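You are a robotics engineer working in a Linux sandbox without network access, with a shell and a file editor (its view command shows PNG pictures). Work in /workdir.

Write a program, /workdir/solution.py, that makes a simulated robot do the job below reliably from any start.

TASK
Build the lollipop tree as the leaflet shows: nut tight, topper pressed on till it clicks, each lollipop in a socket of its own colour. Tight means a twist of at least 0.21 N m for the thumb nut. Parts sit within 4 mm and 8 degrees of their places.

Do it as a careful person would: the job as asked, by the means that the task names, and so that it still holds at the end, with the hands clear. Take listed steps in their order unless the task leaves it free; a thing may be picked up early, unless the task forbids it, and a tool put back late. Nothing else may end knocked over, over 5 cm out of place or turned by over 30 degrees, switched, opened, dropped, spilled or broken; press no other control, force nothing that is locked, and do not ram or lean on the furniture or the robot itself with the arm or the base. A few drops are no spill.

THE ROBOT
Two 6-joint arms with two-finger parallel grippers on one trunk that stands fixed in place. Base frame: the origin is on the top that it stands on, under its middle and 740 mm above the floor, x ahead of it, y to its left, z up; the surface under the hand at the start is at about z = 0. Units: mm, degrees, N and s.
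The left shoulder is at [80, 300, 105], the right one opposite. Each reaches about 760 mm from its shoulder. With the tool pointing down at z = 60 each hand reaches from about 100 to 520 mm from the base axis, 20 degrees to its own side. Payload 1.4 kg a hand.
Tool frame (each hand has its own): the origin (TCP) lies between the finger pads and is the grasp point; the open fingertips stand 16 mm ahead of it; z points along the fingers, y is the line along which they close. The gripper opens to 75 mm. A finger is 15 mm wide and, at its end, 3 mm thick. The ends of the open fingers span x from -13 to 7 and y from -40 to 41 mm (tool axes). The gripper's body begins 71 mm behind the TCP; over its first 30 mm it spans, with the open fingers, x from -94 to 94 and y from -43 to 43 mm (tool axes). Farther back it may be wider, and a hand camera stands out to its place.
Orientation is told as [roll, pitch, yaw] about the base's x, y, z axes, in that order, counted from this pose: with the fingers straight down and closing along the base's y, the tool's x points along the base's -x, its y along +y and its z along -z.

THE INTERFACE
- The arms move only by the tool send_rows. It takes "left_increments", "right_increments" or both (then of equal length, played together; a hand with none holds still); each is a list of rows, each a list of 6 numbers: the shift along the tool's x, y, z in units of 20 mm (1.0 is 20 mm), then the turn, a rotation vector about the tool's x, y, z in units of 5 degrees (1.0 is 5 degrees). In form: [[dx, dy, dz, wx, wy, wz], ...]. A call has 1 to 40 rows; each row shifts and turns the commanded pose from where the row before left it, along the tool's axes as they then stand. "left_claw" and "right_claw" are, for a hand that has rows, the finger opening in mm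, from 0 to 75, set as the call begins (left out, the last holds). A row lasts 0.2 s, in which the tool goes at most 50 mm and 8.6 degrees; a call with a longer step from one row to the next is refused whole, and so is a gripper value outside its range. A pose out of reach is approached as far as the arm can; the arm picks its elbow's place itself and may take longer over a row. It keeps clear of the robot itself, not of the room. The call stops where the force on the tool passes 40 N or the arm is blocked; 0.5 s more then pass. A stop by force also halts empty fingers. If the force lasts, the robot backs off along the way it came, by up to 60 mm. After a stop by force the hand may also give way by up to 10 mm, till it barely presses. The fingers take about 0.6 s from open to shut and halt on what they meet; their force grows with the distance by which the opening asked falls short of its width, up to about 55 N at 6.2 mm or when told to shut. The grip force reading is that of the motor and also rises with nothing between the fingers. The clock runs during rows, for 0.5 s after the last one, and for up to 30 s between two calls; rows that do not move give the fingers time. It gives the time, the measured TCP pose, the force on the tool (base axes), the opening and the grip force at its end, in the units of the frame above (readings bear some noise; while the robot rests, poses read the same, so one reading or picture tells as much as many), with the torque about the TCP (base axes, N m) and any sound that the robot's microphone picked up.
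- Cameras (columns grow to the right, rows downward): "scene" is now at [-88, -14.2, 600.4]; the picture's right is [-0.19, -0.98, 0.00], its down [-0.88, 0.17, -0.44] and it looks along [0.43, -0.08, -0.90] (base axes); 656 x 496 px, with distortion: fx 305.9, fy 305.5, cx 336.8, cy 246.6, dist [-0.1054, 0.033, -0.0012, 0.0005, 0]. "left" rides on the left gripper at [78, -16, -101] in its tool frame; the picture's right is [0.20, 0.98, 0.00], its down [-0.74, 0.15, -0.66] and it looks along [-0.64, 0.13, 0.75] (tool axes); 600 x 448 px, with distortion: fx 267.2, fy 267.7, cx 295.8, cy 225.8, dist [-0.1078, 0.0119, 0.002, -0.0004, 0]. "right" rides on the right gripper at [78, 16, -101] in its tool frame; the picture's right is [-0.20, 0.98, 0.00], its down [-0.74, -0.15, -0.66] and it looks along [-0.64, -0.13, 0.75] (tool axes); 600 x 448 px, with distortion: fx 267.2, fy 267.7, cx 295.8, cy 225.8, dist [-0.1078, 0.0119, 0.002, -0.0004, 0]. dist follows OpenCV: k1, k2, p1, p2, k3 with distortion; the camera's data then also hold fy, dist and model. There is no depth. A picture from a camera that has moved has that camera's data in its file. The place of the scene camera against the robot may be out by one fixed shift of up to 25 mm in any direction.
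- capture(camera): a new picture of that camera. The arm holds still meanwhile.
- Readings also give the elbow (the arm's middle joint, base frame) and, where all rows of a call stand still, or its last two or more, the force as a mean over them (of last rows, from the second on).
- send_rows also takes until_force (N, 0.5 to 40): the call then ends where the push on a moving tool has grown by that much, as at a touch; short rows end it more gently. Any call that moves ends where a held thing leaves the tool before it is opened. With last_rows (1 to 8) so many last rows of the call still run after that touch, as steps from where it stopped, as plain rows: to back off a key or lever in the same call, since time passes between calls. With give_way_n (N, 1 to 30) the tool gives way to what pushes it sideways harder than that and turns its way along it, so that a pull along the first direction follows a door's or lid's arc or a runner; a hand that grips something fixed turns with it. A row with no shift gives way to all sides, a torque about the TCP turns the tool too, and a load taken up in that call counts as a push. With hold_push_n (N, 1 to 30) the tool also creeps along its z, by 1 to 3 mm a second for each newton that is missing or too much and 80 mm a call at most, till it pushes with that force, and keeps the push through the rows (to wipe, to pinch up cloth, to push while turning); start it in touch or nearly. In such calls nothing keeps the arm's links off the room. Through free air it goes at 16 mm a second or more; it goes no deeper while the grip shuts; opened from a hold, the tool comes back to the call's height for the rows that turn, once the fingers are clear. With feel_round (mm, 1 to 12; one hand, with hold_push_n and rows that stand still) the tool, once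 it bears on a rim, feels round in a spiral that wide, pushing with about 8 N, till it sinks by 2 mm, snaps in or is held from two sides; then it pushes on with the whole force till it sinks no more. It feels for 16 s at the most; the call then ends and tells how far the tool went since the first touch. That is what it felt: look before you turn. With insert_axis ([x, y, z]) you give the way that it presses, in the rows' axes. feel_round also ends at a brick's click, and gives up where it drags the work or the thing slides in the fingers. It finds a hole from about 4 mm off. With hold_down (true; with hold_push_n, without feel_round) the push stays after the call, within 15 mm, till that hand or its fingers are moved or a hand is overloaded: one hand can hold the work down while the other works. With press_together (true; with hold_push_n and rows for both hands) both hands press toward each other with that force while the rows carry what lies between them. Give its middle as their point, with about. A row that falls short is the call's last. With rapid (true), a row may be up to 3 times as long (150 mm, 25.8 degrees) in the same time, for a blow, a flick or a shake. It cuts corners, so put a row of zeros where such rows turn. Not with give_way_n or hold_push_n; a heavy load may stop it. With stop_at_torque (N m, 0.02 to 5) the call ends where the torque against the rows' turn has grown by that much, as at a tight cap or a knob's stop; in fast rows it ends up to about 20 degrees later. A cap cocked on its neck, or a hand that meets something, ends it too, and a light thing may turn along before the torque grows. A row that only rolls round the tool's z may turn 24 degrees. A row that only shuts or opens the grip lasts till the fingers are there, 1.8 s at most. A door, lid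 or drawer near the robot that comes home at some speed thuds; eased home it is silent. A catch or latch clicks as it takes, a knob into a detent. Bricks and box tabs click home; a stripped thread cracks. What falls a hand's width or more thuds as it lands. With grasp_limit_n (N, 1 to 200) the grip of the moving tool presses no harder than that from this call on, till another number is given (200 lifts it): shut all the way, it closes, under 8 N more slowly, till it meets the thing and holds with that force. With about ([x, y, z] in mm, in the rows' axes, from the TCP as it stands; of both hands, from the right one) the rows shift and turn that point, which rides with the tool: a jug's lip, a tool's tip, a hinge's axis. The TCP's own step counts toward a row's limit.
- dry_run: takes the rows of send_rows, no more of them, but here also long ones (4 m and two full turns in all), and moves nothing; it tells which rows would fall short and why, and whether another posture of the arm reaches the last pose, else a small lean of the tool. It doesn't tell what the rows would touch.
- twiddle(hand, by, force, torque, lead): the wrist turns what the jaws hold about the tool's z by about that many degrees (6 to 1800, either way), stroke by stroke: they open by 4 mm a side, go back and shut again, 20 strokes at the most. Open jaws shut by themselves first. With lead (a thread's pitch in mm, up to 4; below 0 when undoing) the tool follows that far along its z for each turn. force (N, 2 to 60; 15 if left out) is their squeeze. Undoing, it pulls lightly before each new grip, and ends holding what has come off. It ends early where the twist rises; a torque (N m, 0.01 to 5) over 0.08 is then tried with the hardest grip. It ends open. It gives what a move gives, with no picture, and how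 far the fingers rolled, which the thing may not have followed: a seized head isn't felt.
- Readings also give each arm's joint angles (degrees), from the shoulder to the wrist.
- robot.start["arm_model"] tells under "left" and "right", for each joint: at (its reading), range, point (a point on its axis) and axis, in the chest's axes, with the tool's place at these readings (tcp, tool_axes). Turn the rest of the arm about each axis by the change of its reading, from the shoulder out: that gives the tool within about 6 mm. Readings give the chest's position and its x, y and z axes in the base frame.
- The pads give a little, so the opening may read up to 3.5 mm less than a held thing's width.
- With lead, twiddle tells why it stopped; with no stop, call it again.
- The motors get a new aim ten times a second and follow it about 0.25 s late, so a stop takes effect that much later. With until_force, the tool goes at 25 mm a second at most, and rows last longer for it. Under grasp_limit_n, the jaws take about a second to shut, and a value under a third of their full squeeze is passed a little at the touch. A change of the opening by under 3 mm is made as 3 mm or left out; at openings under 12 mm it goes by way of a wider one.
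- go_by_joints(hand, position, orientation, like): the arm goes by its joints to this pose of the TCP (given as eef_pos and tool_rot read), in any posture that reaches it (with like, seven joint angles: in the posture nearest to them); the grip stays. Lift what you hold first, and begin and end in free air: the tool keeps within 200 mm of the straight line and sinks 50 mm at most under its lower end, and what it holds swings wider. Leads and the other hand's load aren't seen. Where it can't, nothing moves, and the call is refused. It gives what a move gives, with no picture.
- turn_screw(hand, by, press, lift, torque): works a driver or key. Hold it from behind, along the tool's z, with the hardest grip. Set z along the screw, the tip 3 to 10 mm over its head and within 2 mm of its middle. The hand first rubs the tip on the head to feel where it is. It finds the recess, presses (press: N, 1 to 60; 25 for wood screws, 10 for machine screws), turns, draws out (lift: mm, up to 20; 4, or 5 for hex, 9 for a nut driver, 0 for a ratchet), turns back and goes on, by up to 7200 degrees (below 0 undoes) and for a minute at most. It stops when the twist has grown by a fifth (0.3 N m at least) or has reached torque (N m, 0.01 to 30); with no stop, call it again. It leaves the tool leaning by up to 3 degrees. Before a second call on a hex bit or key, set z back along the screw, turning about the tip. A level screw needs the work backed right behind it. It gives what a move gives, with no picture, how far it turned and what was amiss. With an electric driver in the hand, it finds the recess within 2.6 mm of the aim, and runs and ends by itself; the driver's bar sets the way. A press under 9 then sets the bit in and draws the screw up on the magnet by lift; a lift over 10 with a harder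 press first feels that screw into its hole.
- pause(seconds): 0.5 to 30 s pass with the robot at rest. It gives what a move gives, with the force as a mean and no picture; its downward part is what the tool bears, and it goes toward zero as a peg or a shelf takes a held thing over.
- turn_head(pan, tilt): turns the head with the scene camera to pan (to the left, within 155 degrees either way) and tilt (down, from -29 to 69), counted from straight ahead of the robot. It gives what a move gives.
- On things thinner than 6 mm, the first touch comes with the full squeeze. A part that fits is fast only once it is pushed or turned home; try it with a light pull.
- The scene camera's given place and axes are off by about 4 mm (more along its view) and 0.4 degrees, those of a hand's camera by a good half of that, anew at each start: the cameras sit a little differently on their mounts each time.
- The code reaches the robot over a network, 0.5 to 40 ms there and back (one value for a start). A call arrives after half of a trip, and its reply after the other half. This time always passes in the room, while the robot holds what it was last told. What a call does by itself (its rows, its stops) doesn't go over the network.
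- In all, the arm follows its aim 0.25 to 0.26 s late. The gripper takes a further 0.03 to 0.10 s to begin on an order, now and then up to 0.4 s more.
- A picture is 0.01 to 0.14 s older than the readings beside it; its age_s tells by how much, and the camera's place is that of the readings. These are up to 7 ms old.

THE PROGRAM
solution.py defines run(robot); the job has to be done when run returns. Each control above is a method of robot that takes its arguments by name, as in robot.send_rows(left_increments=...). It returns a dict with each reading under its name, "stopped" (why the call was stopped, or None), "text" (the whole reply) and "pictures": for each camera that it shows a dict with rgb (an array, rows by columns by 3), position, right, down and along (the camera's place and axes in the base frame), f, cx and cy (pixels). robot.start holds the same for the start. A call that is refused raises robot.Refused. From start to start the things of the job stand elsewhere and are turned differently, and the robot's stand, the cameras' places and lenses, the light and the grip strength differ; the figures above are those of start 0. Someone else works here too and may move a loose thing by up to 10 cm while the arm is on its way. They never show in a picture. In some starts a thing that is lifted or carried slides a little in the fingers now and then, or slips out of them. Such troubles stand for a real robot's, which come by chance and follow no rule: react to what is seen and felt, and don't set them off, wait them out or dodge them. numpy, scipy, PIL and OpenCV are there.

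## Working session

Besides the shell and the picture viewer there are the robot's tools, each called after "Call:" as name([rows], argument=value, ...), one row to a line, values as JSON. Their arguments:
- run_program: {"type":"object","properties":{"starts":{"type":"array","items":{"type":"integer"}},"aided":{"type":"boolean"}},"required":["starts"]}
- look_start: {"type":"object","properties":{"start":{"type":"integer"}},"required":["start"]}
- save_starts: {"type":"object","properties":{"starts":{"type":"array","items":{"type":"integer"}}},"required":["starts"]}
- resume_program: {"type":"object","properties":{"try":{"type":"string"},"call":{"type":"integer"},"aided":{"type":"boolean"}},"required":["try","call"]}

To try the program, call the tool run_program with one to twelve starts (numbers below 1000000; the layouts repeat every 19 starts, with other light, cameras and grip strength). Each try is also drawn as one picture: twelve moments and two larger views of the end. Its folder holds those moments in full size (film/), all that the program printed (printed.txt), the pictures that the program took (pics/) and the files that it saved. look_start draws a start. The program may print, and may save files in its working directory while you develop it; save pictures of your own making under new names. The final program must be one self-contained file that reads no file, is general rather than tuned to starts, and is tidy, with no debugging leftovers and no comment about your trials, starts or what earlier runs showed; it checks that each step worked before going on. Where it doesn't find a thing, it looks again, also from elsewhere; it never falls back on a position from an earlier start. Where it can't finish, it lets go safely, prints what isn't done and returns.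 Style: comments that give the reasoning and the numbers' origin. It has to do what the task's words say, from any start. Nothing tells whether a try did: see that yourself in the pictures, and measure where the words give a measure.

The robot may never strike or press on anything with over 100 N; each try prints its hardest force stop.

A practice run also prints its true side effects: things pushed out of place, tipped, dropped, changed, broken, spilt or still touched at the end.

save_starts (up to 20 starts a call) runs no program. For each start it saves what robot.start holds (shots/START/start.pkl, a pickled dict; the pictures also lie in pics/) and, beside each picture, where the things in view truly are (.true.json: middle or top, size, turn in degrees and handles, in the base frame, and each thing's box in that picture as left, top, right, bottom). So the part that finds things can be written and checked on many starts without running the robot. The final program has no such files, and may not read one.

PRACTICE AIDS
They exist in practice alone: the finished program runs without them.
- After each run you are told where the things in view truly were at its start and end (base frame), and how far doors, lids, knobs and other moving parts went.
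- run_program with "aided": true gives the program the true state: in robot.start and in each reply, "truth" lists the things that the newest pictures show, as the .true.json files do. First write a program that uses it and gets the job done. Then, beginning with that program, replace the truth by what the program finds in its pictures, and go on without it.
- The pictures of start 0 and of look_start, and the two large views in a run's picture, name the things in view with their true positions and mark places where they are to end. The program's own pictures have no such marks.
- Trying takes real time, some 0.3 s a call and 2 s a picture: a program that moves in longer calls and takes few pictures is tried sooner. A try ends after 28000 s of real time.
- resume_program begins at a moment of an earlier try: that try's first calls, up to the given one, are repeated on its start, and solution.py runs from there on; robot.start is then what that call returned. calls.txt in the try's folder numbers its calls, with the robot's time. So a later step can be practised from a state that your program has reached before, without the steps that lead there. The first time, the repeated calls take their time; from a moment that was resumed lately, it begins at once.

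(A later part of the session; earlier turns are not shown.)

View /tmp/a.png

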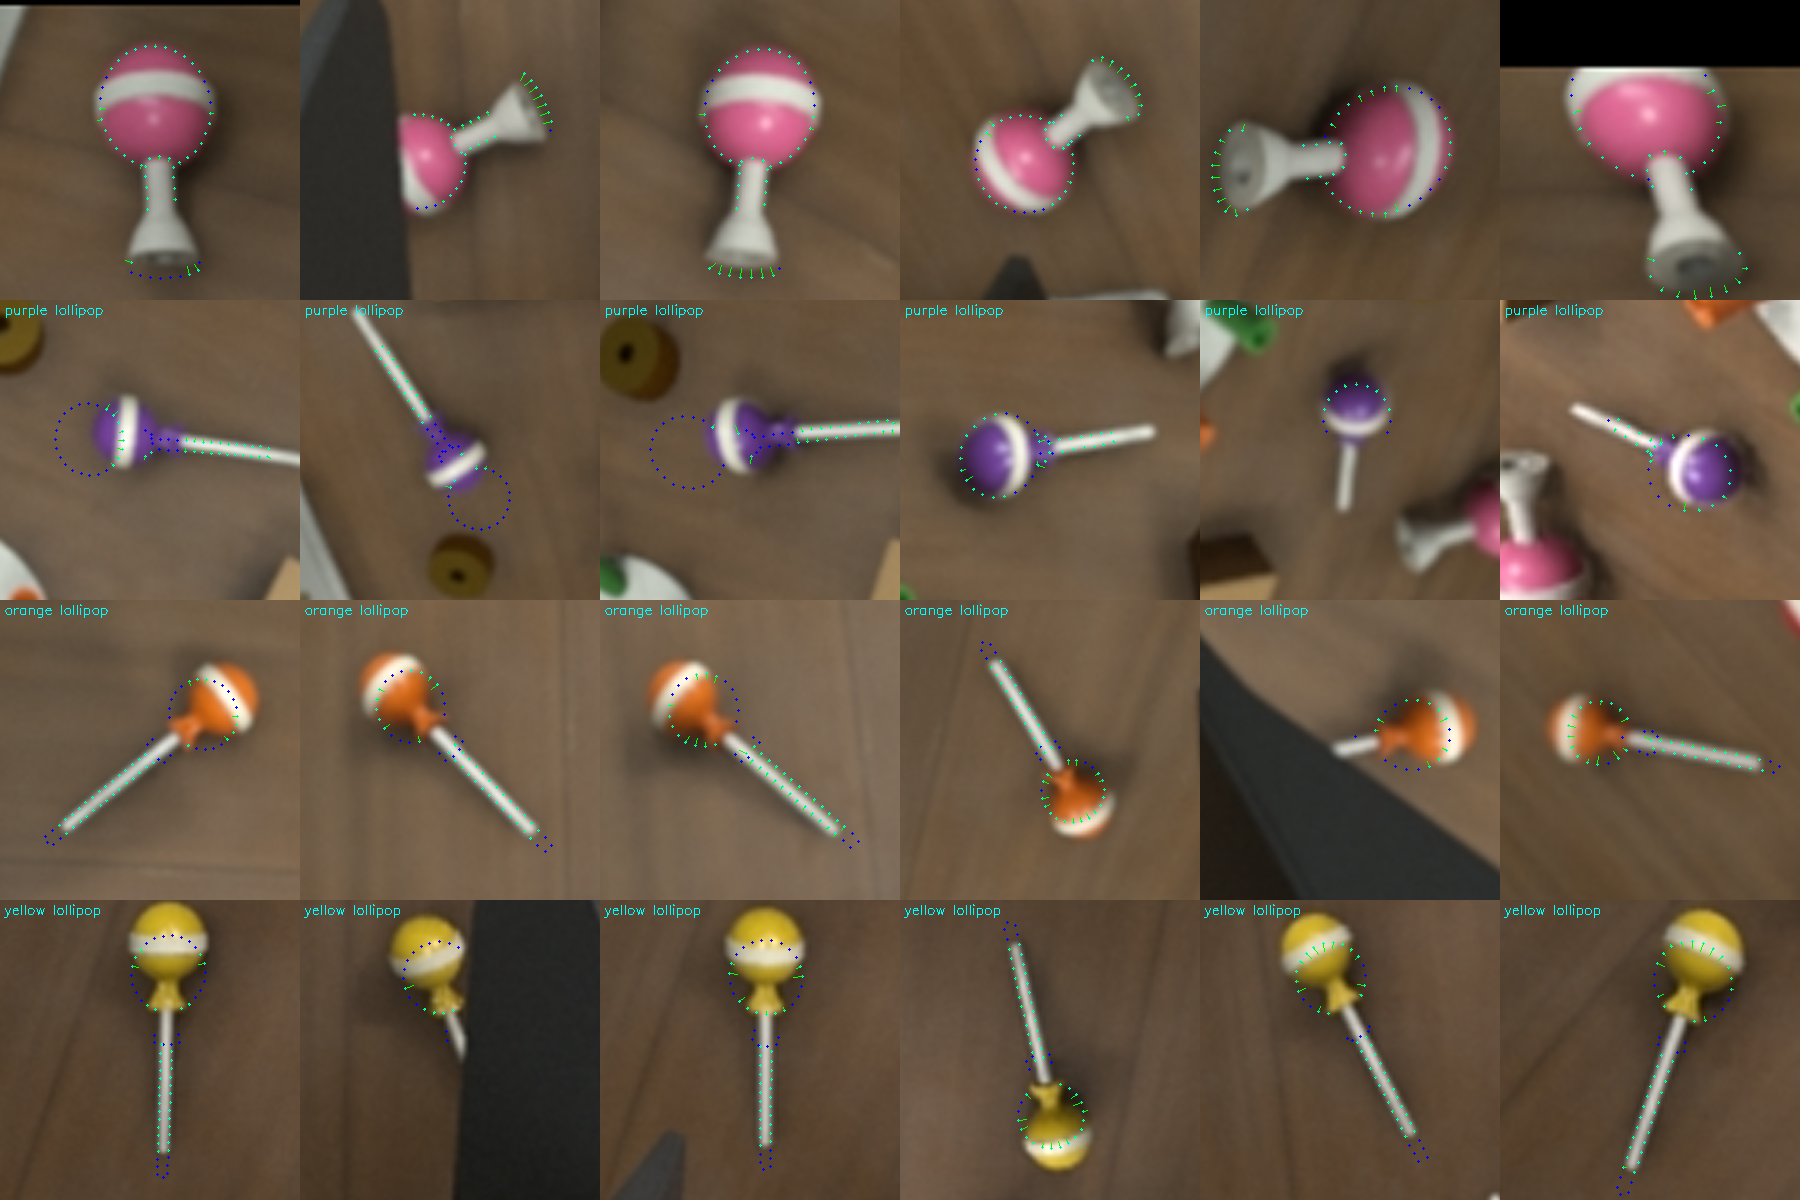

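```bash
cd /workdir; ls; wc -l src/*.py dev/*.py; cat src/00_head.py src/10_geometry.py src/20_shapes.py
```

```text
dev
pics
runs
shots
solution.py
src
start0
    8 src/00_head.py
  185 src/10_geometry.py
  147 src/20_shapes.py
  206 src/30_arm.py
  185 src/40_camera.py
   61 src/50_parts.py
  157 src/60_fitting.py
  218 src/65_finding.py
   30 dev/ba2.py
   47 dev/ba3.py
   55 dev/ba_sift.py
   36 dev/base0.py
   83 dev/base1.py
   54 dev/calib_try.py
   48 dev/dims.py
   48 dev/exp_survey.py
   22 dev/geo.py
   21 dev/hook.py
   58 dev/joint.py
   58 dev/joint2.py
   32 dev/kin.py
   52 dev/lib.py
   28 dev/mock.py
   14 dev/mont.py
   29 dev/ortho.py
 1882 total
"""Builds the lollipop tree."""

from itertools import combinations, product

import cv2
import numpy as np
from scipy import ndimage
from scipy.spatial.transform import Rotation


# ----------------------------------------------------------------------------------------------
# Geometry
# ----------------------------------------------------------------------------------------------

X, Y, Z = np.eye(3)


def unit(v):
    v = np.asarray(v, float)
    return v / np.maximum(np.linalg.norm(v, axis=-1, keepdims=True), 1e-12)


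def norm(v):
    return np.linalg.norm(v, axis=-1)


def angle(a, b):
    return np.degrees(np.arccos(np.clip(np.sum(unit(a) * unit(b), -1), -1, 1)))


def heading(degrees):
    """Level unit vectors at these angles from the base's x."""
    a = np.radians(degrees)
    return np.stack([np.cos(a), np.sin(a), np.zeros_like(a)], -1)


def bearing(v):
    return np.degrees(np.arctan2(v[..., 1], v[..., 0]))


def square_to(axis):
    """Two unit vectors that make a right-handed frame with this axis."""
    u = unit(np.cross(Y if abs(axis[1]) < 0.9 else Z, axis))
    return u, np.cross(axis, u)


def turn(axis, degrees):
    """Poses (4 x 4) that turn about axis 0, 1 or 2; an array of angles gives an array of poses."""
    a = np.radians(np.asarray(degrees, float))
    i, j = (axis + 1) % 3, (axis + 2) % 3
    T = np.zeros(a.shape + (4, 4))
    T[..., axis, axis] = T[..., 3, 3] = 1
    T[..., i, i] = T[..., j, j] = np.cos(a)
    T[..., j, i] = np.sin(a)
    T[..., i, j] = -T[..., j, i]
    return T


def shift(p):
    p = np.asarray(p, float)
    T = np.broadcast_to(np.eye(4), p.shape[:-1] + (4, 4)).copy()
    T[..., :3, 3] = p
    return T


def frame(origin, z, x_like):
    """Poses with this origin and z, whose x lies as near to x_like as it can."""
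    z = unit(z)
    y = unit(np.cross(z, x_like))
    origin, y, z = np.broadcast_arrays(np.asarray(origin, float), y, z)
    T = shift(origin)
    T[..., :3, :3] = np.stack([np.cross(y, z), y, z], -1)
    return T


def inverse(T):
    out = T.copy()
    out[..., :3, :3] = np.swapaxes(T[..., :3, :3], -1, -2)
    out[..., :3, 3] = -np.einsum("...ji,...j->...i", T[..., :3, :3], T[..., :3, 3])
    return out


def carry(T, points):
    """Points (n x 3) given in the frames T, in the frame that T is given in."""
    return np.asarray(points, float) @ np.swapaxes(T[..., :3, :3], -1, -2) + T[..., None, :3, 3]


def pose_of(step):
    """A shift (mm) and a rotation vector (degrees) as a pose."""
    T = shift(step[:3])
    T[:3, :3] = Rotation.from_rotvec(step[3:], degrees=True).as_matrix()
    return T


def step_of(T):
    return np.r_[T[:3, 3], Rotation.from_matrix(T[:3, :3]).as_rotvec(degrees=True)]


def between(A, B, mm=10.0, degrees=4.0):
    """Poses on the straight way from A (left out) to B, no farther apart than told."""
    step = step_of(inverse(A) @ B)
    n = max(1, int(np.ceil(max(norm(step[:3]) / mm, norm(step[3:]) / degrees))))
    return np.array([A @ pose_of(step * (i + 1) / n) for i in range(n)])


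def least_squares(residuals, x, steps=8):
    """Gauss-Newton with numerical slopes; gives the solution and its covariance."""
    x = np.array(x, float)
    for _ in range(steps):
        r = residuals(x)
        J = np.stack([(residuals(x + d) - r) / 1e-3 for d in np.eye(len(x)) * 1e-3], 1)
        covariance = np.linalg.inv(J.T @ J + 1e-9 * np.eye(len(x)))
        change = covariance @ (J.T @ r)
        x -= change
        if np.abs(change).max() < 3e-3:
            break
    return x, covariance


# ----------------------------------------------------------------------------------------------
# Kinematics
# ----------------------------------------------------------------------------------------------

# The six joints in right-handed angles: base yaw, shoulder, elbow, wrist pitch, wrist swing, roll.
# Axes, offsets and ranges are those of robot.start["arm_model"]; side is +1 left, -1 right.
JOINT_AXES = (2, 1, 1, 1, 0, 2)
LINKS = ((20, 0, 105), (0, 0, 264), (-60, 0, 245), (0, 0, 74.1), (0, 0, 0), (44, 0, 166.3))
JOINT_LOW = np.array([-148.0, -88, 2, -88, -88, -118])
JOINT_HIGH = np.array([148.0, 118, 175, 88, 88, 118])
TOOL_DOWN = np.diag([-1.0, 1, -1, 1])

# Weight (N) at the middle of each link from the upper arm on, as usual for an arm of this size.
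# Under it the gears bend (degrees per N m) and take up their play (degrees) unseen by the motors;
# both were fitted to hand camera pictures over the whole workspace.
LINK_WEIGHTS = (0, 14, 10, 4.4, 3.9, 6.9)
GEAR_BEND = np.array([0, 0.04, 0.08, 0.18, 0.2, 0])
GEAR_PLAY = np.array([0, 0, 0, 0.13, 0.13, 0.08])
YAW_PLAY = 0.1


def arm_foot(side):
    return np.array([60.0, 300 * side, 0])


def chain(q, side):
    """The frames of the six joints and of the tool, for any array of joint angles."""
    q = np.asarray(q, float)
    T, frames = shift(arm_foot(side)), []
    for k, (axis, link) in enumerate(zip(JOINT_AXES, LINKS)):
        T = T @ turn(axis, q[..., k])
        frames.append(T)
        T = T @ shift(link)
    return frames + [T]


def forward(q, side):
    return chain(q, side)[-1]


def backward(T, side):
    """Joint angles (elbow up) for any array of tool poses; NaN where the arm is too short."""
    wrist = (T @ shift(-np.array(LINKS[5])))[..., :3, 3] - arm_foot(side)
    yaw = bearing(wrist)
    M = turn(2, -yaw) @ T
    lean = np.degrees(np.arctan2(M[..., 0, 2], M[..., 2, 2])) % 360
    swing = -np.degrees(np.arcsin(np.clip(M[..., 1, 2], -1, 1)))
    roll = bearing((turn(0, -swing) @ turn(1, -lean) @ M)[..., :3, 0])
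    out = norm(wrist[..., :2]) - LINKS[0][0] - LINKS[3][2] * np.sin(np.radians(lean))
    up = wrist[..., 2] - LINKS[0][2] - LINKS[3][2] * np.cos(np.radians(lean))
    upper, fore = LINKS[1][2], norm(LINKS[2])
    with np.errstate(invalid="ignore"):
        bend = np.arccos((out**2 + up**2 - upper**2 - fore**2) / (2 * upper * fore))
    shoulder = np.degrees(np.arctan2(out, up) - np.arctan2(fore * np.sin(bend), upper + fore * np.cos(bend)))
    elbow = np.degrees(bend + np.arctan2(-LINKS[2][0], LINKS[2][2]))
    return np.stack([yaw, shoulder, elbow, lean - shoulder - elbow, swing, roll], -1)


def sag(q, side):
    """How far the links hang off the motors' angles under their own weight."""
    frames = chain(q, side)
    places = [F[..., :3, 3] for F in frames]
    middles = [(a + b) / 2 for a, b in zip(places[:5], places[1:6])]
    middles.append((frames[5] @ shift([5, 0, 80]))[..., :3, 3])
    torque = np.stack([
        sum(np.sum(np.cross(middles[k] - places[j], -Z) * frames[j][..., :3, axis], -1) * LINK_WEIGHTS[k]
            for k in range(j, 6)) for j, axis in enumerate(JOINT_AXES)], -1) / 1000
    return GEAR_BEND * torque + GEAR_PLAY * np.tanh(torque / 0.03)


def read_pose(reply, name):
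    """The tool's pose as the motors tell it."""
    roll, pitch, yaw = reply[name + "_tool_rot"]
    return shift(reply[name + "_eef_pos"]) @ turn(2, yaw) @ turn(1, pitch) @ turn(0, roll) @ TOOL_DOWN


# ----------------------------------------------------------------------------------------------
# Shapes, for keeping clear of things and for knowing them in pictures
# ----------------------------------------------------------------------------------------------

class Solid:
    """A box with rounded upright edges (radius) and a rounded skin (skin), given by its middle.

    That one form covers blocks, rods and balls. corners are points whose hull is the true shape.
    """

    def __init__(self, pose, half, radius, skin, colour, corners=None):
        self.pose, self.half, self.radius, self.skin = pose, np.array(half, float), radius, skin
        self.colour, self.corners = colour, corners
        self.extent = self.half + [radius + skin, radius + skin, skin]

    def distance(self, points):
        """From points in the thing's frame; below zero inside."""
        p = np.abs((points - self.pose[:3, 3]) @ self.pose[:3, :3]) - self.half
        x, y, z = p[..., 0], p[..., 1], p[..., 2]
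        out = np.hypot(np.maximum(x, 0), np.maximum(y, 0)) + np.minimum(np.maximum(x, y), 0) - self.radius
        return np.hypot(np.maximum(out, 0), np.maximum(z, 0)) + np.minimum(np.maximum(out, z), 0) - self.skin


def ring(radius, z, n=48):
    return heading(np.arange(n) * 360 / n) * radius + Z * z


def ball(middle, radius, colour=None):
    return Solid(shift(middle), (0, 0, 0), 0, radius, colour)


def rod(a, b, radius, colour=None, radius_b=None):
    """A cylinder from a to b, or with radius_b a cone."""
    a, b = np.array(a, float), np.array(b, float)
    radius_b, half = radius_b or radius, norm(b - a) / 2
    pose = frame((a + b) / 2, b - a, square_to(unit(b - a))[0])
    corners = carry(pose, np.r_[ring(radius, -half), ring(radius_b, half)])
    return Solid(pose, (0, 0, half), max(radius, radius_b), 0, colour, corners)


def block(pose, size, colour=None):
    half = np.array(size) / 2
    return Solid(pose, half, 0, 0, colour, carry(pose, half * list(product((-1, 1), repeat=3))))


class Thing:
    """Solids that move together. kind says what it is; pose is None while its place isn't known."""

    def __init__(self, kind, solids, pose=None, colour=None):
        self.kind, self.solids, self.pose, self.colour = kind, solids, pose, colour
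        self.name = f"{colour} {kind}" if kind == "lollipop" else kind

    @property
    def place(self):
        return self.pose[:3, 3]

    @property
    def axis(self):
        return self.pose[:3, 2]

    def at(self, pose):
        return Thing(self.kind, self.solids, pose, self.colour)

    def distance(self, points):
        local = (points - self.place) @ self.pose[:3, :3]
        return np.min([solid.distance(local) for solid in self.solids], 0)

    def bounds(self):
        poses = self.pose @ np.array([solid.pose for solid in self.solids])
        reach = np.einsum("nij,nj->ni", np.abs(poses[:, :3, :3]), [solid.extent for solid in self.solids])
        return (poses[:, :3, 3] - reach).min(0), (poses[:, :3, 3] + reach).max(0)


class Obstacles:
    """Things to keep clear of."""

    FAR = 25.0  # gaps wider than this aren't told apart

    def __init__(self, things):
        self.things = [(thing, *thing.bounds()) for thing in things]

    def gap(self, middles, radii):
        """The least gap to any thing, for each of n sets of balls (n x m x 3)."""
        least = np.full(len(middles), self.FAR)
        if not len(middles):
            return least
        reach = np.broadcast_to(radii, middles.shape[:2])
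        low = (middles - reach[..., None]).min(0) - self.FAR
        high = (middles + reach[..., None]).max(0) + self.FAR
        for thing, a, b in self.things:
            columns = np.flatnonzero(((low < b) & (high > a)).all(1))
            if len(columns):
                p, r = middles[:, columns], reach[:, columns]
                near = np.nonzero(np.maximum(a - p, p - b).max(-1) < r + self.FAR)
                np.minimum.at(least, near[0], thing.distance(p[near]) - r[near])
        return least

    def hide(self, eyes, point):
        """For each eye, whether something stands between it and the point."""
        way = np.r_[np.arange(0.01, 0.4, 0.015), np.arange(0.4, 0.95, 0.04)]
        return self.gap(point + (eyes - point)[:, None] * way[:, None], 0.0) < 2


# The hand in its tool frame, traced from pictures of it. A finger is a wedge: at each z it reaches
# from the x given here to x = 6.5, with this thickness.
FINGER = ((15.5, -5, 2.5), (8, -9.5, 4.5), (0, -15, 6), (-9, -21, 8), (-20, -31, 11), (-33, -42, 16),
          (-48, -66, 21), (-62, -94, 24))


def hand_balls(opening, side):
    """Balls (x, y, z, radius) that cover the hand."""
    balls = []
    for z, x, thick in FINGER:
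        r = thick / 2
        row = np.linspace(x + r, 6.5 - r, 2 + int((6.5 - x) / max(7, 1.4 * thick)))
        balls += [(x, s * (opening / 2 + r), min(z, 15.5 - r), r) for x in row for s in (-1, 1)]
    balls += [(x, y, -82, 14) for x in (-82, -57, -32, -6) for y in (-28, 0, 28)]  # body
    balls += [(-44, 0, z, 31) for z in (-112, -140, -170)]  # motors
    balls += [(76, -16 * side, -100, 17)] + [(x, -0.15 * x * side, -110, 10) for x in (0, 25, 50)]  # camera
    return np.array(balls, float)


# Balls on the links, by the joint frame that they ride in: upper arm, elbow and forearm, wrist.
LINK_BALLS = ((1, [(0, 0, 150, 48), (0, 0, 205, 50), (0, 0, 264, 56)]),
              (2, [(-60, 0, z, 42) for z in (25, 80, 135, 190, 245)]),
              (3, [(0, 0, 30, 42), (0, 0, 74, 42)]))


def arm_balls(q, side, hand):
    """Middles (n x m x 3) and radii of the balls on the links and of these balls on the tool."""
    frames = chain(q, side)
    groups = [(frames[k], np.array(balls, float)) for k, balls in LINK_BALLS] + [(frames[6], hand)]
    return (np.concatenate([carry(F, balls[:, :3]) for F, balls in groups], -2),
            np.concatenate([balls[:, 3] for _, balls in groups]))


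def trunk():
    """The robot's fixed parts: the mast with the head, and each arm's plate and foot."""
    solids = [rod((0, 0, 0), (0, 0, 50), 53), rod((0, 0, 50), (0, 0, 90), 38), rod((0, 0, 50), (0, 0, 560), 22),
              ball((-40, 0, 590), 100)]
    things = [Thing("mast", solids, np.eye(4))]
    for side in (1, -1):
        solids = [block(shift((0, 0, 5)), (74, 202, 10)), rod((0, 0, 0), (0, 0, 70), 42), rod((0, 0, 65), (0, 0, 140), 58)]
        things.append(Thing("foot", solids, shift(arm_foot(side))))
    return things
```

```bash
cd /workdir; cat src/30_arm.py src/40_camera.py
```

```text
# ----------------------------------------------------------------------------------------------
# Moving an arm
# ----------------------------------------------------------------------------------------------

class Trouble(Exception):
    """A step can't go on as it is."""


# About how far the hand goes (mm) for one degree of each joint.
LEVERS = np.array([8.0, 8, 7, 4.5, 3.5, 2.2])


def spare(q):
    """Degrees left before the nearest joint limit; -99 where there is no such posture.

    The swing stays 10 degrees further from its end, and the wrist 90 mm off the base's axis: near
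    either, two joints do the same and the controller might pick another posture than the one meant.
    """
    left = np.minimum(q - JOINT_LOW, JOINT_HIGH - q) - [0, 0, 0, 0, 10, 0]
    out = chain(q * [0, 1, 1, 1, 1, 1], 1)[4][..., 0, 3] - arm_foot(1)[0]
    return np.where(out > 90, left.min(-1), -99.0)


class Arm:
    """One arm. Poses are true ones; joint angles q are those that the motors read."""

    def __init__(self, robot, name):
        self.robot, self.name, self.side = robot, name, 1 if name == "left" else -1
        self.zeros = np.zeros(6)  # true joint angles less read ones
        self.mount = np.zeros(6)  # the camera's true place and turn less the given ones
        self.doubt = 0.07  # error per mm of reach: 4 degrees, until the zeros are known
        self.yaw_way = 0.0
        self.load = None  # the thing held, posed in the tool frame
        self.q = backward(read_pose(robot.start, name), self.side)
        self.note(robot.start)
        self.aim = self.read

    def note(self, reply):
        self.reply, self.read = reply, read_pose(reply, self.name)
        q = backward(self.read, self.side)
        if abs(q[0] - self.q[0]) > 0.2:
            self.yaw_way = np.sign(q[0] - self.q[0])
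        self.q, self.opening = q, reply[self.name + "_opening"]
        self.force = np.array(reply[self.name + "_wrist_force"])

    def hang(self, q):
        """What sag and the base joint's play add to the read angles."""
        return sag(q, self.side) - [YAW_PLAY * self.yaw_way, 0, 0, 0, 0, 0]

    def true(self, q):
        return q + self.zeros + self.hang(q)

    @property
    def pose(self):
        return forward(self.true(self.q), self.side)

    def joints(self, poses):
        q = backward(poses, self.side) - self.zeros
        return q - self.hang(q)

    def as_thing(self):
        middles, radii = arm_balls(self.true(self.q), self.side, hand_balls(self.opening, self.side))
        radii = np.maximum(radii, 25) + self.doubt * norm(middles - arm_foot(self.side))
        kept = []
        for middle, radius in zip(middles, radii):
            if all(norm(middle - other) > 25 for other, _ in kept):
                kept.append((middle, radius + 8))
        return Thing("arm", [ball(*one) for one in kept], np.eye(4))

    def play(self, aims, claw=None, **options):
        """Sends the commanded pose through these aims; tells why it was stopped, if it was."""
        for first in range(0, len(aims), 40):
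            part = np.array(aims[first:first + 40])
            steps = inverse(np.concatenate([self.aim[None], part[:-1]])) @ part
            call = {self.name + "_increments": [(step_of(s) / [20, 20, 20, 5, 5, 5]).tolist() for s in steps]}
            if claw is not None:
                call[self.name + "_claw"] = float(np.clip(claw, 0, 75))
            self.note(self.robot.send_rows(**call, **options))
            self.aim = part[-1]
            steered = {"give_way_n", "hold_push_n"} & set(options)
            if self.reply["stopped"] or steered or "out of reach" in self.reply["text"]:
                self.aim = self.read  # the robot has set the commanded pose itself
            if self.reply["stopped"]:
                return self.reply["stopped"]
        return None

    def claw(self, opening, **options):
        return self.play([self.aim] * 2, opening, **options)

    def sweep(self, stations, speed=1.0):
        """Goes through these joint angles, easing in and out at each so that no corner is cut."""
        aims, a = [], backward(self.aim, self.side)
        for b in stations:
            way = forward(a + (b - a) * np.linspace(0, 1, 101)[:, None], self.side)
            turned = np.degrees(norm(Rotation.from_matrix((inverse(way[:-1]) @ way[1:])[:, :3, :3]).as_rotvec()))
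            # Full speed is 40 mm or 7.5 degrees a row, safely under the limits of 50 and 8.6.
            rows = np.r_[0, np.cumsum(np.maximum(norm(np.diff(way[:, :3, 3], axis=0)) / 40, turned / 7.5) + 1e-6)]
            n = int(np.ceil(rows[-1] / speed)) + 3
            pace = np.minimum(1, np.minimum(np.arange(n) + 1, n - np.arange(n)) / 4)
            share = np.interp(np.cumsum(pace) / pace.sum() * rows[-1], rows, np.linspace(0, 1, 101))
            aims += list(forward(a + (b - a) * share[:, None], self.side))
            a = b
        stopped = self.play(aims + aims[-1:])
        if norm((self.aim - self.read)[:3, 3]) > 10:  # in free air the tool rests within 5 mm of its aim
            self.aim = self.read
        return stopped

    def line(self, pose, mm=12.0, keep_lag=False, **options):
        """Goes straight to a pose. With keep_lag the aim stays as far ahead of the tool as it is."""
        goal = forward(self.joints(pose), self.side)
        if keep_lag:
            goal = goal @ inverse(self.read) @ self.aim
        aims = between(self.aim, goal, mm, mm / 3) if np.isfinite(goal).all() else goal[None]
        if not spare(backward(aims, self.side)).min() > -1.5:
            raise Trouble("a straight move leaves the arm's reach")
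        return self.play(list(aims) + [goal], **options)

    def settle(self, pose, point=(0, 0, 0), within=0.6, tries=4):
        """Takes up the joints' lag, till this point of the tool reads as where the pose puts it."""
        for _ in range(tries):
            off = norm(carry(pose, [point]) - carry(self.pose, [point]))[0]
            if (off < within and norm(step_of(inverse(pose) @ self.pose)[3:]) < 1) or self.line(pose, 4, True):
                return


class Space:
    """Where an arm, with this opening and this load, is clear of the table and of these things."""

    TABLE_BONUS = 3.0  # the table's height is known better than any thing's place

    def __init__(self, arm, things, opening=None, load=None):
        self.arm, self.obstacles = arm, Obstacles(things)
        self.hand = hand_balls(arm.opening if opening is None else opening, arm.side)
        if load is not None:
            self.hand = np.r_[self.hand, load_balls(load)]
        self.rng = np.random.default_rng(0)

    def gap(self, q):
        middles, radii = arm_balls(self.arm.true(q), self.arm.side, self.hand)
        radii = radii + self.arm.doubt * norm(middles - arm_foot(self.arm.side))
        table = (middles[..., 2] - radii).min(1) + self.TABLE_BONUS
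        own = (norm(middles[:, 10::4, None] - middles[:, None, :3]) - radii[..., 10::4, None] - radii[..., None, :3])
        return np.min([self.obstacles.gap(middles, radii), table, own.min((1, 2)) + 15], 0)

    def pose_gap(self, poses, limit=2.0):
        """The gap at any array of poses; -99 where the joints come nearer their limits than told."""
        q = self.arm.joints(poses)
        gap, good = np.full(q.shape[:-1], -99.0), spare(q) > limit
        gap[good] = self.gap(q[good])
        return gap

    def route(self, goal, margin=14.0):
        """Stations from the present posture to the goal: straight, or by two random trees."""
        ends = np.array([np.clip(self.arm.q, JOINT_LOW, JOINT_HIGH), goal])
        end_gaps, end_spare = self.gap(ends), min(2.0, spare(ends).min() - 0.1)

        def free(a, b):
            q = a + (b - a) * np.linspace(0, 1, 2 + int(norm((b - a) * LEVERS) / 12))[:, None]
            # The ends may lie close to things; the margin grows from what they have.
            wanted = (end_gaps - 1 + 0.08 * norm((q[:, None] - ends) * LEVERS)).min(1)
            return (spare(q) >= end_spare).all() and (self.gap(q) >= np.minimum(margin, wanted)).all()

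        if free(*ends):
            return [goal]
        trees = [[[ends[0]]], [[ends[1]]]]
        for attempt in range(900):
            own, other = trees[attempt % 2], trees[1 - attempt % 2]
            toward = own[self.rng.integers(len(own))][-1] + self.rng.normal(size=6) / LEVERS * self.rng.choice([40, 100, 220])
            toward[1] -= self.rng.uniform(0, 15)  # a raised shoulder is clear of most things
            branch = min(own, key=lambda path: norm((path[-1] - toward) * LEVERS))
            if not free(branch[-1], toward):
                continue
            own.append(branch + [toward])
            nearest = min(other, key=lambda path: norm((path[-1] - toward) * LEVERS))
            if free(toward, nearest[-1]):
                path = (own[-1] + nearest[::-1])[::1 if own is trees[0] else -1]
                stations, i = [], 0
                while i < len(path) - 1:
                    i = next(j for j in range(len(path) - 1, i, -1) if j == i + 1 or free(path[i], path[j]))
                    stations.append(path[i])
                return stations
        raise Trouble("no clear way for the arm")

    def go(self, goal):
        # A held thing is carried at 60 % of the full speed, which keeps it from creeping in the pads.
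        if self.arm.sweep(self.route(goal), 0.6 if self.arm.load else 1.0):
            raise Trouble("the arm met something on its way")


def load_balls(load):
    """Balls (in the tool frame) that cover a held thing."""
    balls = []
    for solid in load.solids:
        length, r = solid.half[2], solid.radius + solid.skin
        if solid.skin:
            local = [(0, 0, 0, r)]
        elif r < 8:
            local = [(0, 0, z, r) for z in np.linspace(r - length, length - r, 2 + int(length / 4))]
        else:
            local = [(*p, 2) for z in np.linspace(2 - length, length - 2, 1 + int(length / 4))
                     for p in ring(r - 2, z, 6 + int(r / 2))] + [(0, 0, 2 - length, 2)]
        local = np.array(local, float)
        balls.append(np.c_[carry(load.pose @ solid.pose, local[:, :3]), local[:, 3]])
    return np.concatenate(balls)


# ----------------------------------------------------------------------------------------------
# Cameras
# ----------------------------------------------------------------------------------------------

class Lens:
    """A camera's optics, with OpenCV's distortion. Points are in the camera's frame."""

    def __init__(self, picture):
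        self.focus = np.array([picture["f"], picture["fy"]])
        self.middle = np.array([picture["cx"], picture["cy"]])
        self.dist = np.array(picture["dist"], float)
        self.size = np.array(picture["rgb"].shape[1::-1])

    def pixels(self, points):
        depth = points[..., 2]
        x, y = points[..., 0] / np.maximum(depth, 1e-3), points[..., 1] / np.maximum(depth, 1e-3)
        k1, k2, p1, p2, _ = self.dist
        rr = x * x + y * y
        radial = 1 + (k1 + k2 * np.minimum(rr, 3)) * np.minimum(rr, 3)  # the formula folds back outside the picture
        bent = np.stack([x * radial + 2 * p1 * x * y + p2 * (rr + 2 * x * x),
                         y * radial + p1 * (rr + 2 * y * y) + 2 * p2 * x * y], -1)
        return np.where((depth > 1)[..., None], np.clip(bent * self.focus + self.middle, -9e3, 9e3), -9e3)

    def rays(self, pixels):
        flat = ((np.asarray(pixels, float) - self.middle) / self.focus).reshape(-1, 1, 2)
        flat = cv2.undistortPointsIter(flat, np.eye(3), self.dist, None, None, (cv2.TERM_CRITERIA_COUNT, 20, 0))
        return unit(np.c_[flat[:, 0], np.ones(len(flat))]).reshape(np.shape(pixels)[:-1] + (3,))


def sample(image, pixels, smooth=True):
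    """The image's values at any array of pixels; zero outside it."""
    flat = pixels.reshape(-1, 2).astype(np.float32)
    padded = np.r_[flat, np.zeros((-len(flat) % 1024 or 1024, 2), np.float32)].reshape(-1, 1024, 2)
    values = cv2.remap(image, padded, None, cv2.INTER_LINEAR if smooth else cv2.INTER_NEAREST)
    return values.reshape((-1,) + image.shape[2:])[:len(flat)].reshape(pixels.shape[:-1] + image.shape[2:])


def unhidden(lens, mount, opening, pad):
    """The part of a hand camera's picture that the hand itself leaves free."""
    fingers = [[(x, s * (opening / 2 + y), z) for z, back, thick in rows for x in (back, 6.5) for y in (0, thick)]
               for s in (-1, 1) for rows in zip(FINGER, FINGER[1:])]
    body = [(x, y, z) for x in (-94, -40, 8) for y in np.linspace(-52, 52, 5) for z in (-58, -95)]
    hidden = np.zeros(lens.size[::-1], np.uint8)
    for piece in fingers + [body]:
        cv2.fillConvexPoly(hidden, cv2.convexHull(lens.pixels(carry(inverse(mount), piece)).round().astype(np.int32)), 1)
    return 1 - cv2.dilate(hidden, cv2.getStructuringElement(cv2.MORPH_ELLIPSE, (2 * pad + 1,) * 2))


class View:
    """A picture and where its camera stood. Its owner is an arm or the head."""

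    def __init__(self, picture, owner):
        self.rgb, self.lens, self.owner = picture["rgb"], Lens(picture), owner
        self.given = frame(picture["position"], picture["along"], picture["right"])
        self.on_hand = isinstance(owner, Arm)
        if self.on_hand:
            self.q, self.opening = owner.q + owner.hang(owner.q), owner.opening
            self.given = inverse(owner.read) @ self.given
        self.correct()

    def correct(self):
        """Places the camera by what is known of its errors by now."""
        self.pose = self.mount = mounted(self.given, self.owner.mount)
        self.free = np.ones(self.rgb.shape[:2], np.uint8)
        if self.on_hand:
            self.tool = forward(self.q + self.owner.zeros, self.owner.side)
            self.pose = self.tool @ self.mount
            # 5 mm of unknown mount move the fingers' image by 14 px.
            self.free = unhidden(self.lens, self.mount, self.opening, 16 if self.owner.doubt else 3)
        self.free[:2] = self.free[-2:] = self.free[:, :2] = self.free[:, -2:] = 0

    @property
    def eye(self):
        return self.pose[:3, 3]

    def pixels(self, points):
        return self.lens.pixels((points - self.eye) @ self.pose[:3, :3])

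    def rays(self, pixels):
        return self.lens.rays(pixels) @ self.pose[:3, :3].T

    def scale(self, point):
        """Pixels to the millimetre at a point."""
        return self.lens.focus[0] / norm(point - self.eye)

    def sees(self, points):
        return sample(self.free, self.pixels(np.asarray(points, float)), False) > 0

    def colours(self, points):
        return sample(self.rgb, self.pixels(points)).astype(np.float32)


class Head:
    """The head with the scene camera."""

    def __init__(self, robot):
        self.robot, self.mount = robot, np.zeros(6)

    def look(self, pan):
        self.robot.turn_head(pan=float(pan), tilt=55)  # at this tilt the table's whole depth is in the picture
        return View(self.robot.capture(camera="scene")["pictures"]["scene"], self)


def snap(arm):
    return View(arm.robot.capture(camera=arm.name)["pictures"][arm.name], arm)


def mounted(given, error):
    return shift(error[:3]) @ given @ pose_of(np.r_[0, 0, 0, error[3:]])


def ray_misses(first, second, a, b):
    """For rays a and b from the camera poses first and second, two angles: by which they fail to
    meet, and by which they fail to meet on the table."""
    a, b = np.einsum("...ij,...j->...i", first[..., :3, :3], a), np.einsum("...ij,...j->...i", second[..., :3, :3], b)
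    apart, normal = first[..., :3, 3] - second[..., :3, 3], np.cross(a, b)
    skew = np.sum(normal * apart, 1) / np.hypot(norm(np.cross(a, apart)), norm(np.cross(b, apart)))
    grounded = unit(apart - a * first[..., 2, 3:] / np.minimum(a[:, 2:], -0.05))
    return skew, np.sum(np.cross(b, grounded) * unit(normal), 1) / 2


def common_features(views):
    """Spots of wood grain and print that two views share: rows of both views' numbers, a weight and two rays."""
    sift, found = cv2.SIFT_create(900, contrastThreshold=0.012, enable_precise_upscale=True), []
    for view in views:
        spots, looks = sift.detectAndCompute(cv2.cvtColor(view.rgb, cv2.COLOR_RGB2GRAY), view.free)
        if len(spots) < 2:
            raise Trouble("a camera shows nothing")
        found.append((view.lens.rays([spot.pt for spot in spots]), np.sqrt(looks / looks.sum(1, keepdims=True))))
    rows = []
    for i, j in combinations(range(len(views)), 2):
        unlike = 1 - found[i][1] @ found[j][1].T
        best = unlike.argmin(1)
        two_best = np.partition(unlike, 1, axis=1)
        a, b = found[i][0], found[j][0][best]
        # A match has to stand out from the next best, and agree with the readings within 7 degrees.
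        good = (two_best[:, 0] < 0.6 * two_best[:, 1]) & (np.abs(ray_misses(views[i].pose, views[j].pose, a, b)[0]) < 0.12)
        a, b = a[good], b[good]
        if len(a) < 12:
            continue
        _, fitting = cv2.findEssentialMat(a[:, :2] / a[:, 2:], b[:, :2] / b[:, 2:], np.eye(3), cv2.RANSAC, 0.99, 0.004, 60)
        n = 0 if fitting is None else np.count_nonzero(fitting)
        if n >= 12:  # no pair of views counts for more than 25 spots: they share its cameras' errors
            keep = np.flatnonzero(fitting)[::1 + n // 60]
            rows.append(np.c_[np.tile([i, j, min(1, np.sqrt(25 / len(keep)))], (len(a), 1)), a, b][keep])
    if not rows:
        raise Trouble("the pictures have nothing in common")
    return np.concatenate(rows)


def calibrate(arms, head, views):
    """Finds the joints' zeros and the cameras' mounts; tells how far rays still miss (px).

    Two rays to one spot have to meet, and those to wood grain have to meet at z = 0.
    """
    rows = common_features(views)
    first, second = rows[:, :2].T.astype(int)
    # How large the errors may be, by the robot's description: for each arm the zeros (degrees)
    # and its camera's place (mm) and turn (degrees), then the same for the head's camera.
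    spread = np.array(([2.5] * 6 + [2.5] * 3 + [0.3] * 3) * 2 + [15.0] * 3 + [0.4] * 3)
    given = np.array([view.given for view in views])
    q = np.array([view.q if view.on_hand else np.zeros(6) for view in views])

    def misses(x):
        errors = x * spread
        poses = mounted(given, errors[24:])
        for arm, own in zip(arms, errors[:24].reshape(2, 12)):
            mine = [view.owner is arm for view in views]
            poses[mine] = forward(q[mine] + own[:6], arm.side) @ mounted(given[mine], own[6:])
        return np.concatenate(ray_misses(poses[first], poses[second], rows[:, 3:6], rows[:, 6:])) * views[0].lens.focus[0]

    x = np.zeros(30)
    for scale in (20, 10, 5, 2.5, 1.5, 1, 1, 0.7, 0.7):  # px; false matches fade out as it shrinks
        skew, height = np.split(misses(x), 2)
        trust = rows[:, 2] / np.sqrt(1 + (skew / scale) ** 2) / scale
        weights = np.r_[trust, trust / (1 + (height / scale) ** 2) * (scale < 3)]
        x, _ = least_squares(lambda x: np.r_[weights * misses(x), x], x, 1)
    for arm, own in zip(arms, (x * spread)[:24].reshape(2, 12)):
        arm.zeros, arm.mount, arm.doubt = own[:6], own[6:], 0.0
    head.mount = (x * spread)[24:]
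    for view in views:
        view.correct()
    return np.median(np.abs(misses(x)[:len(rows)]))
```

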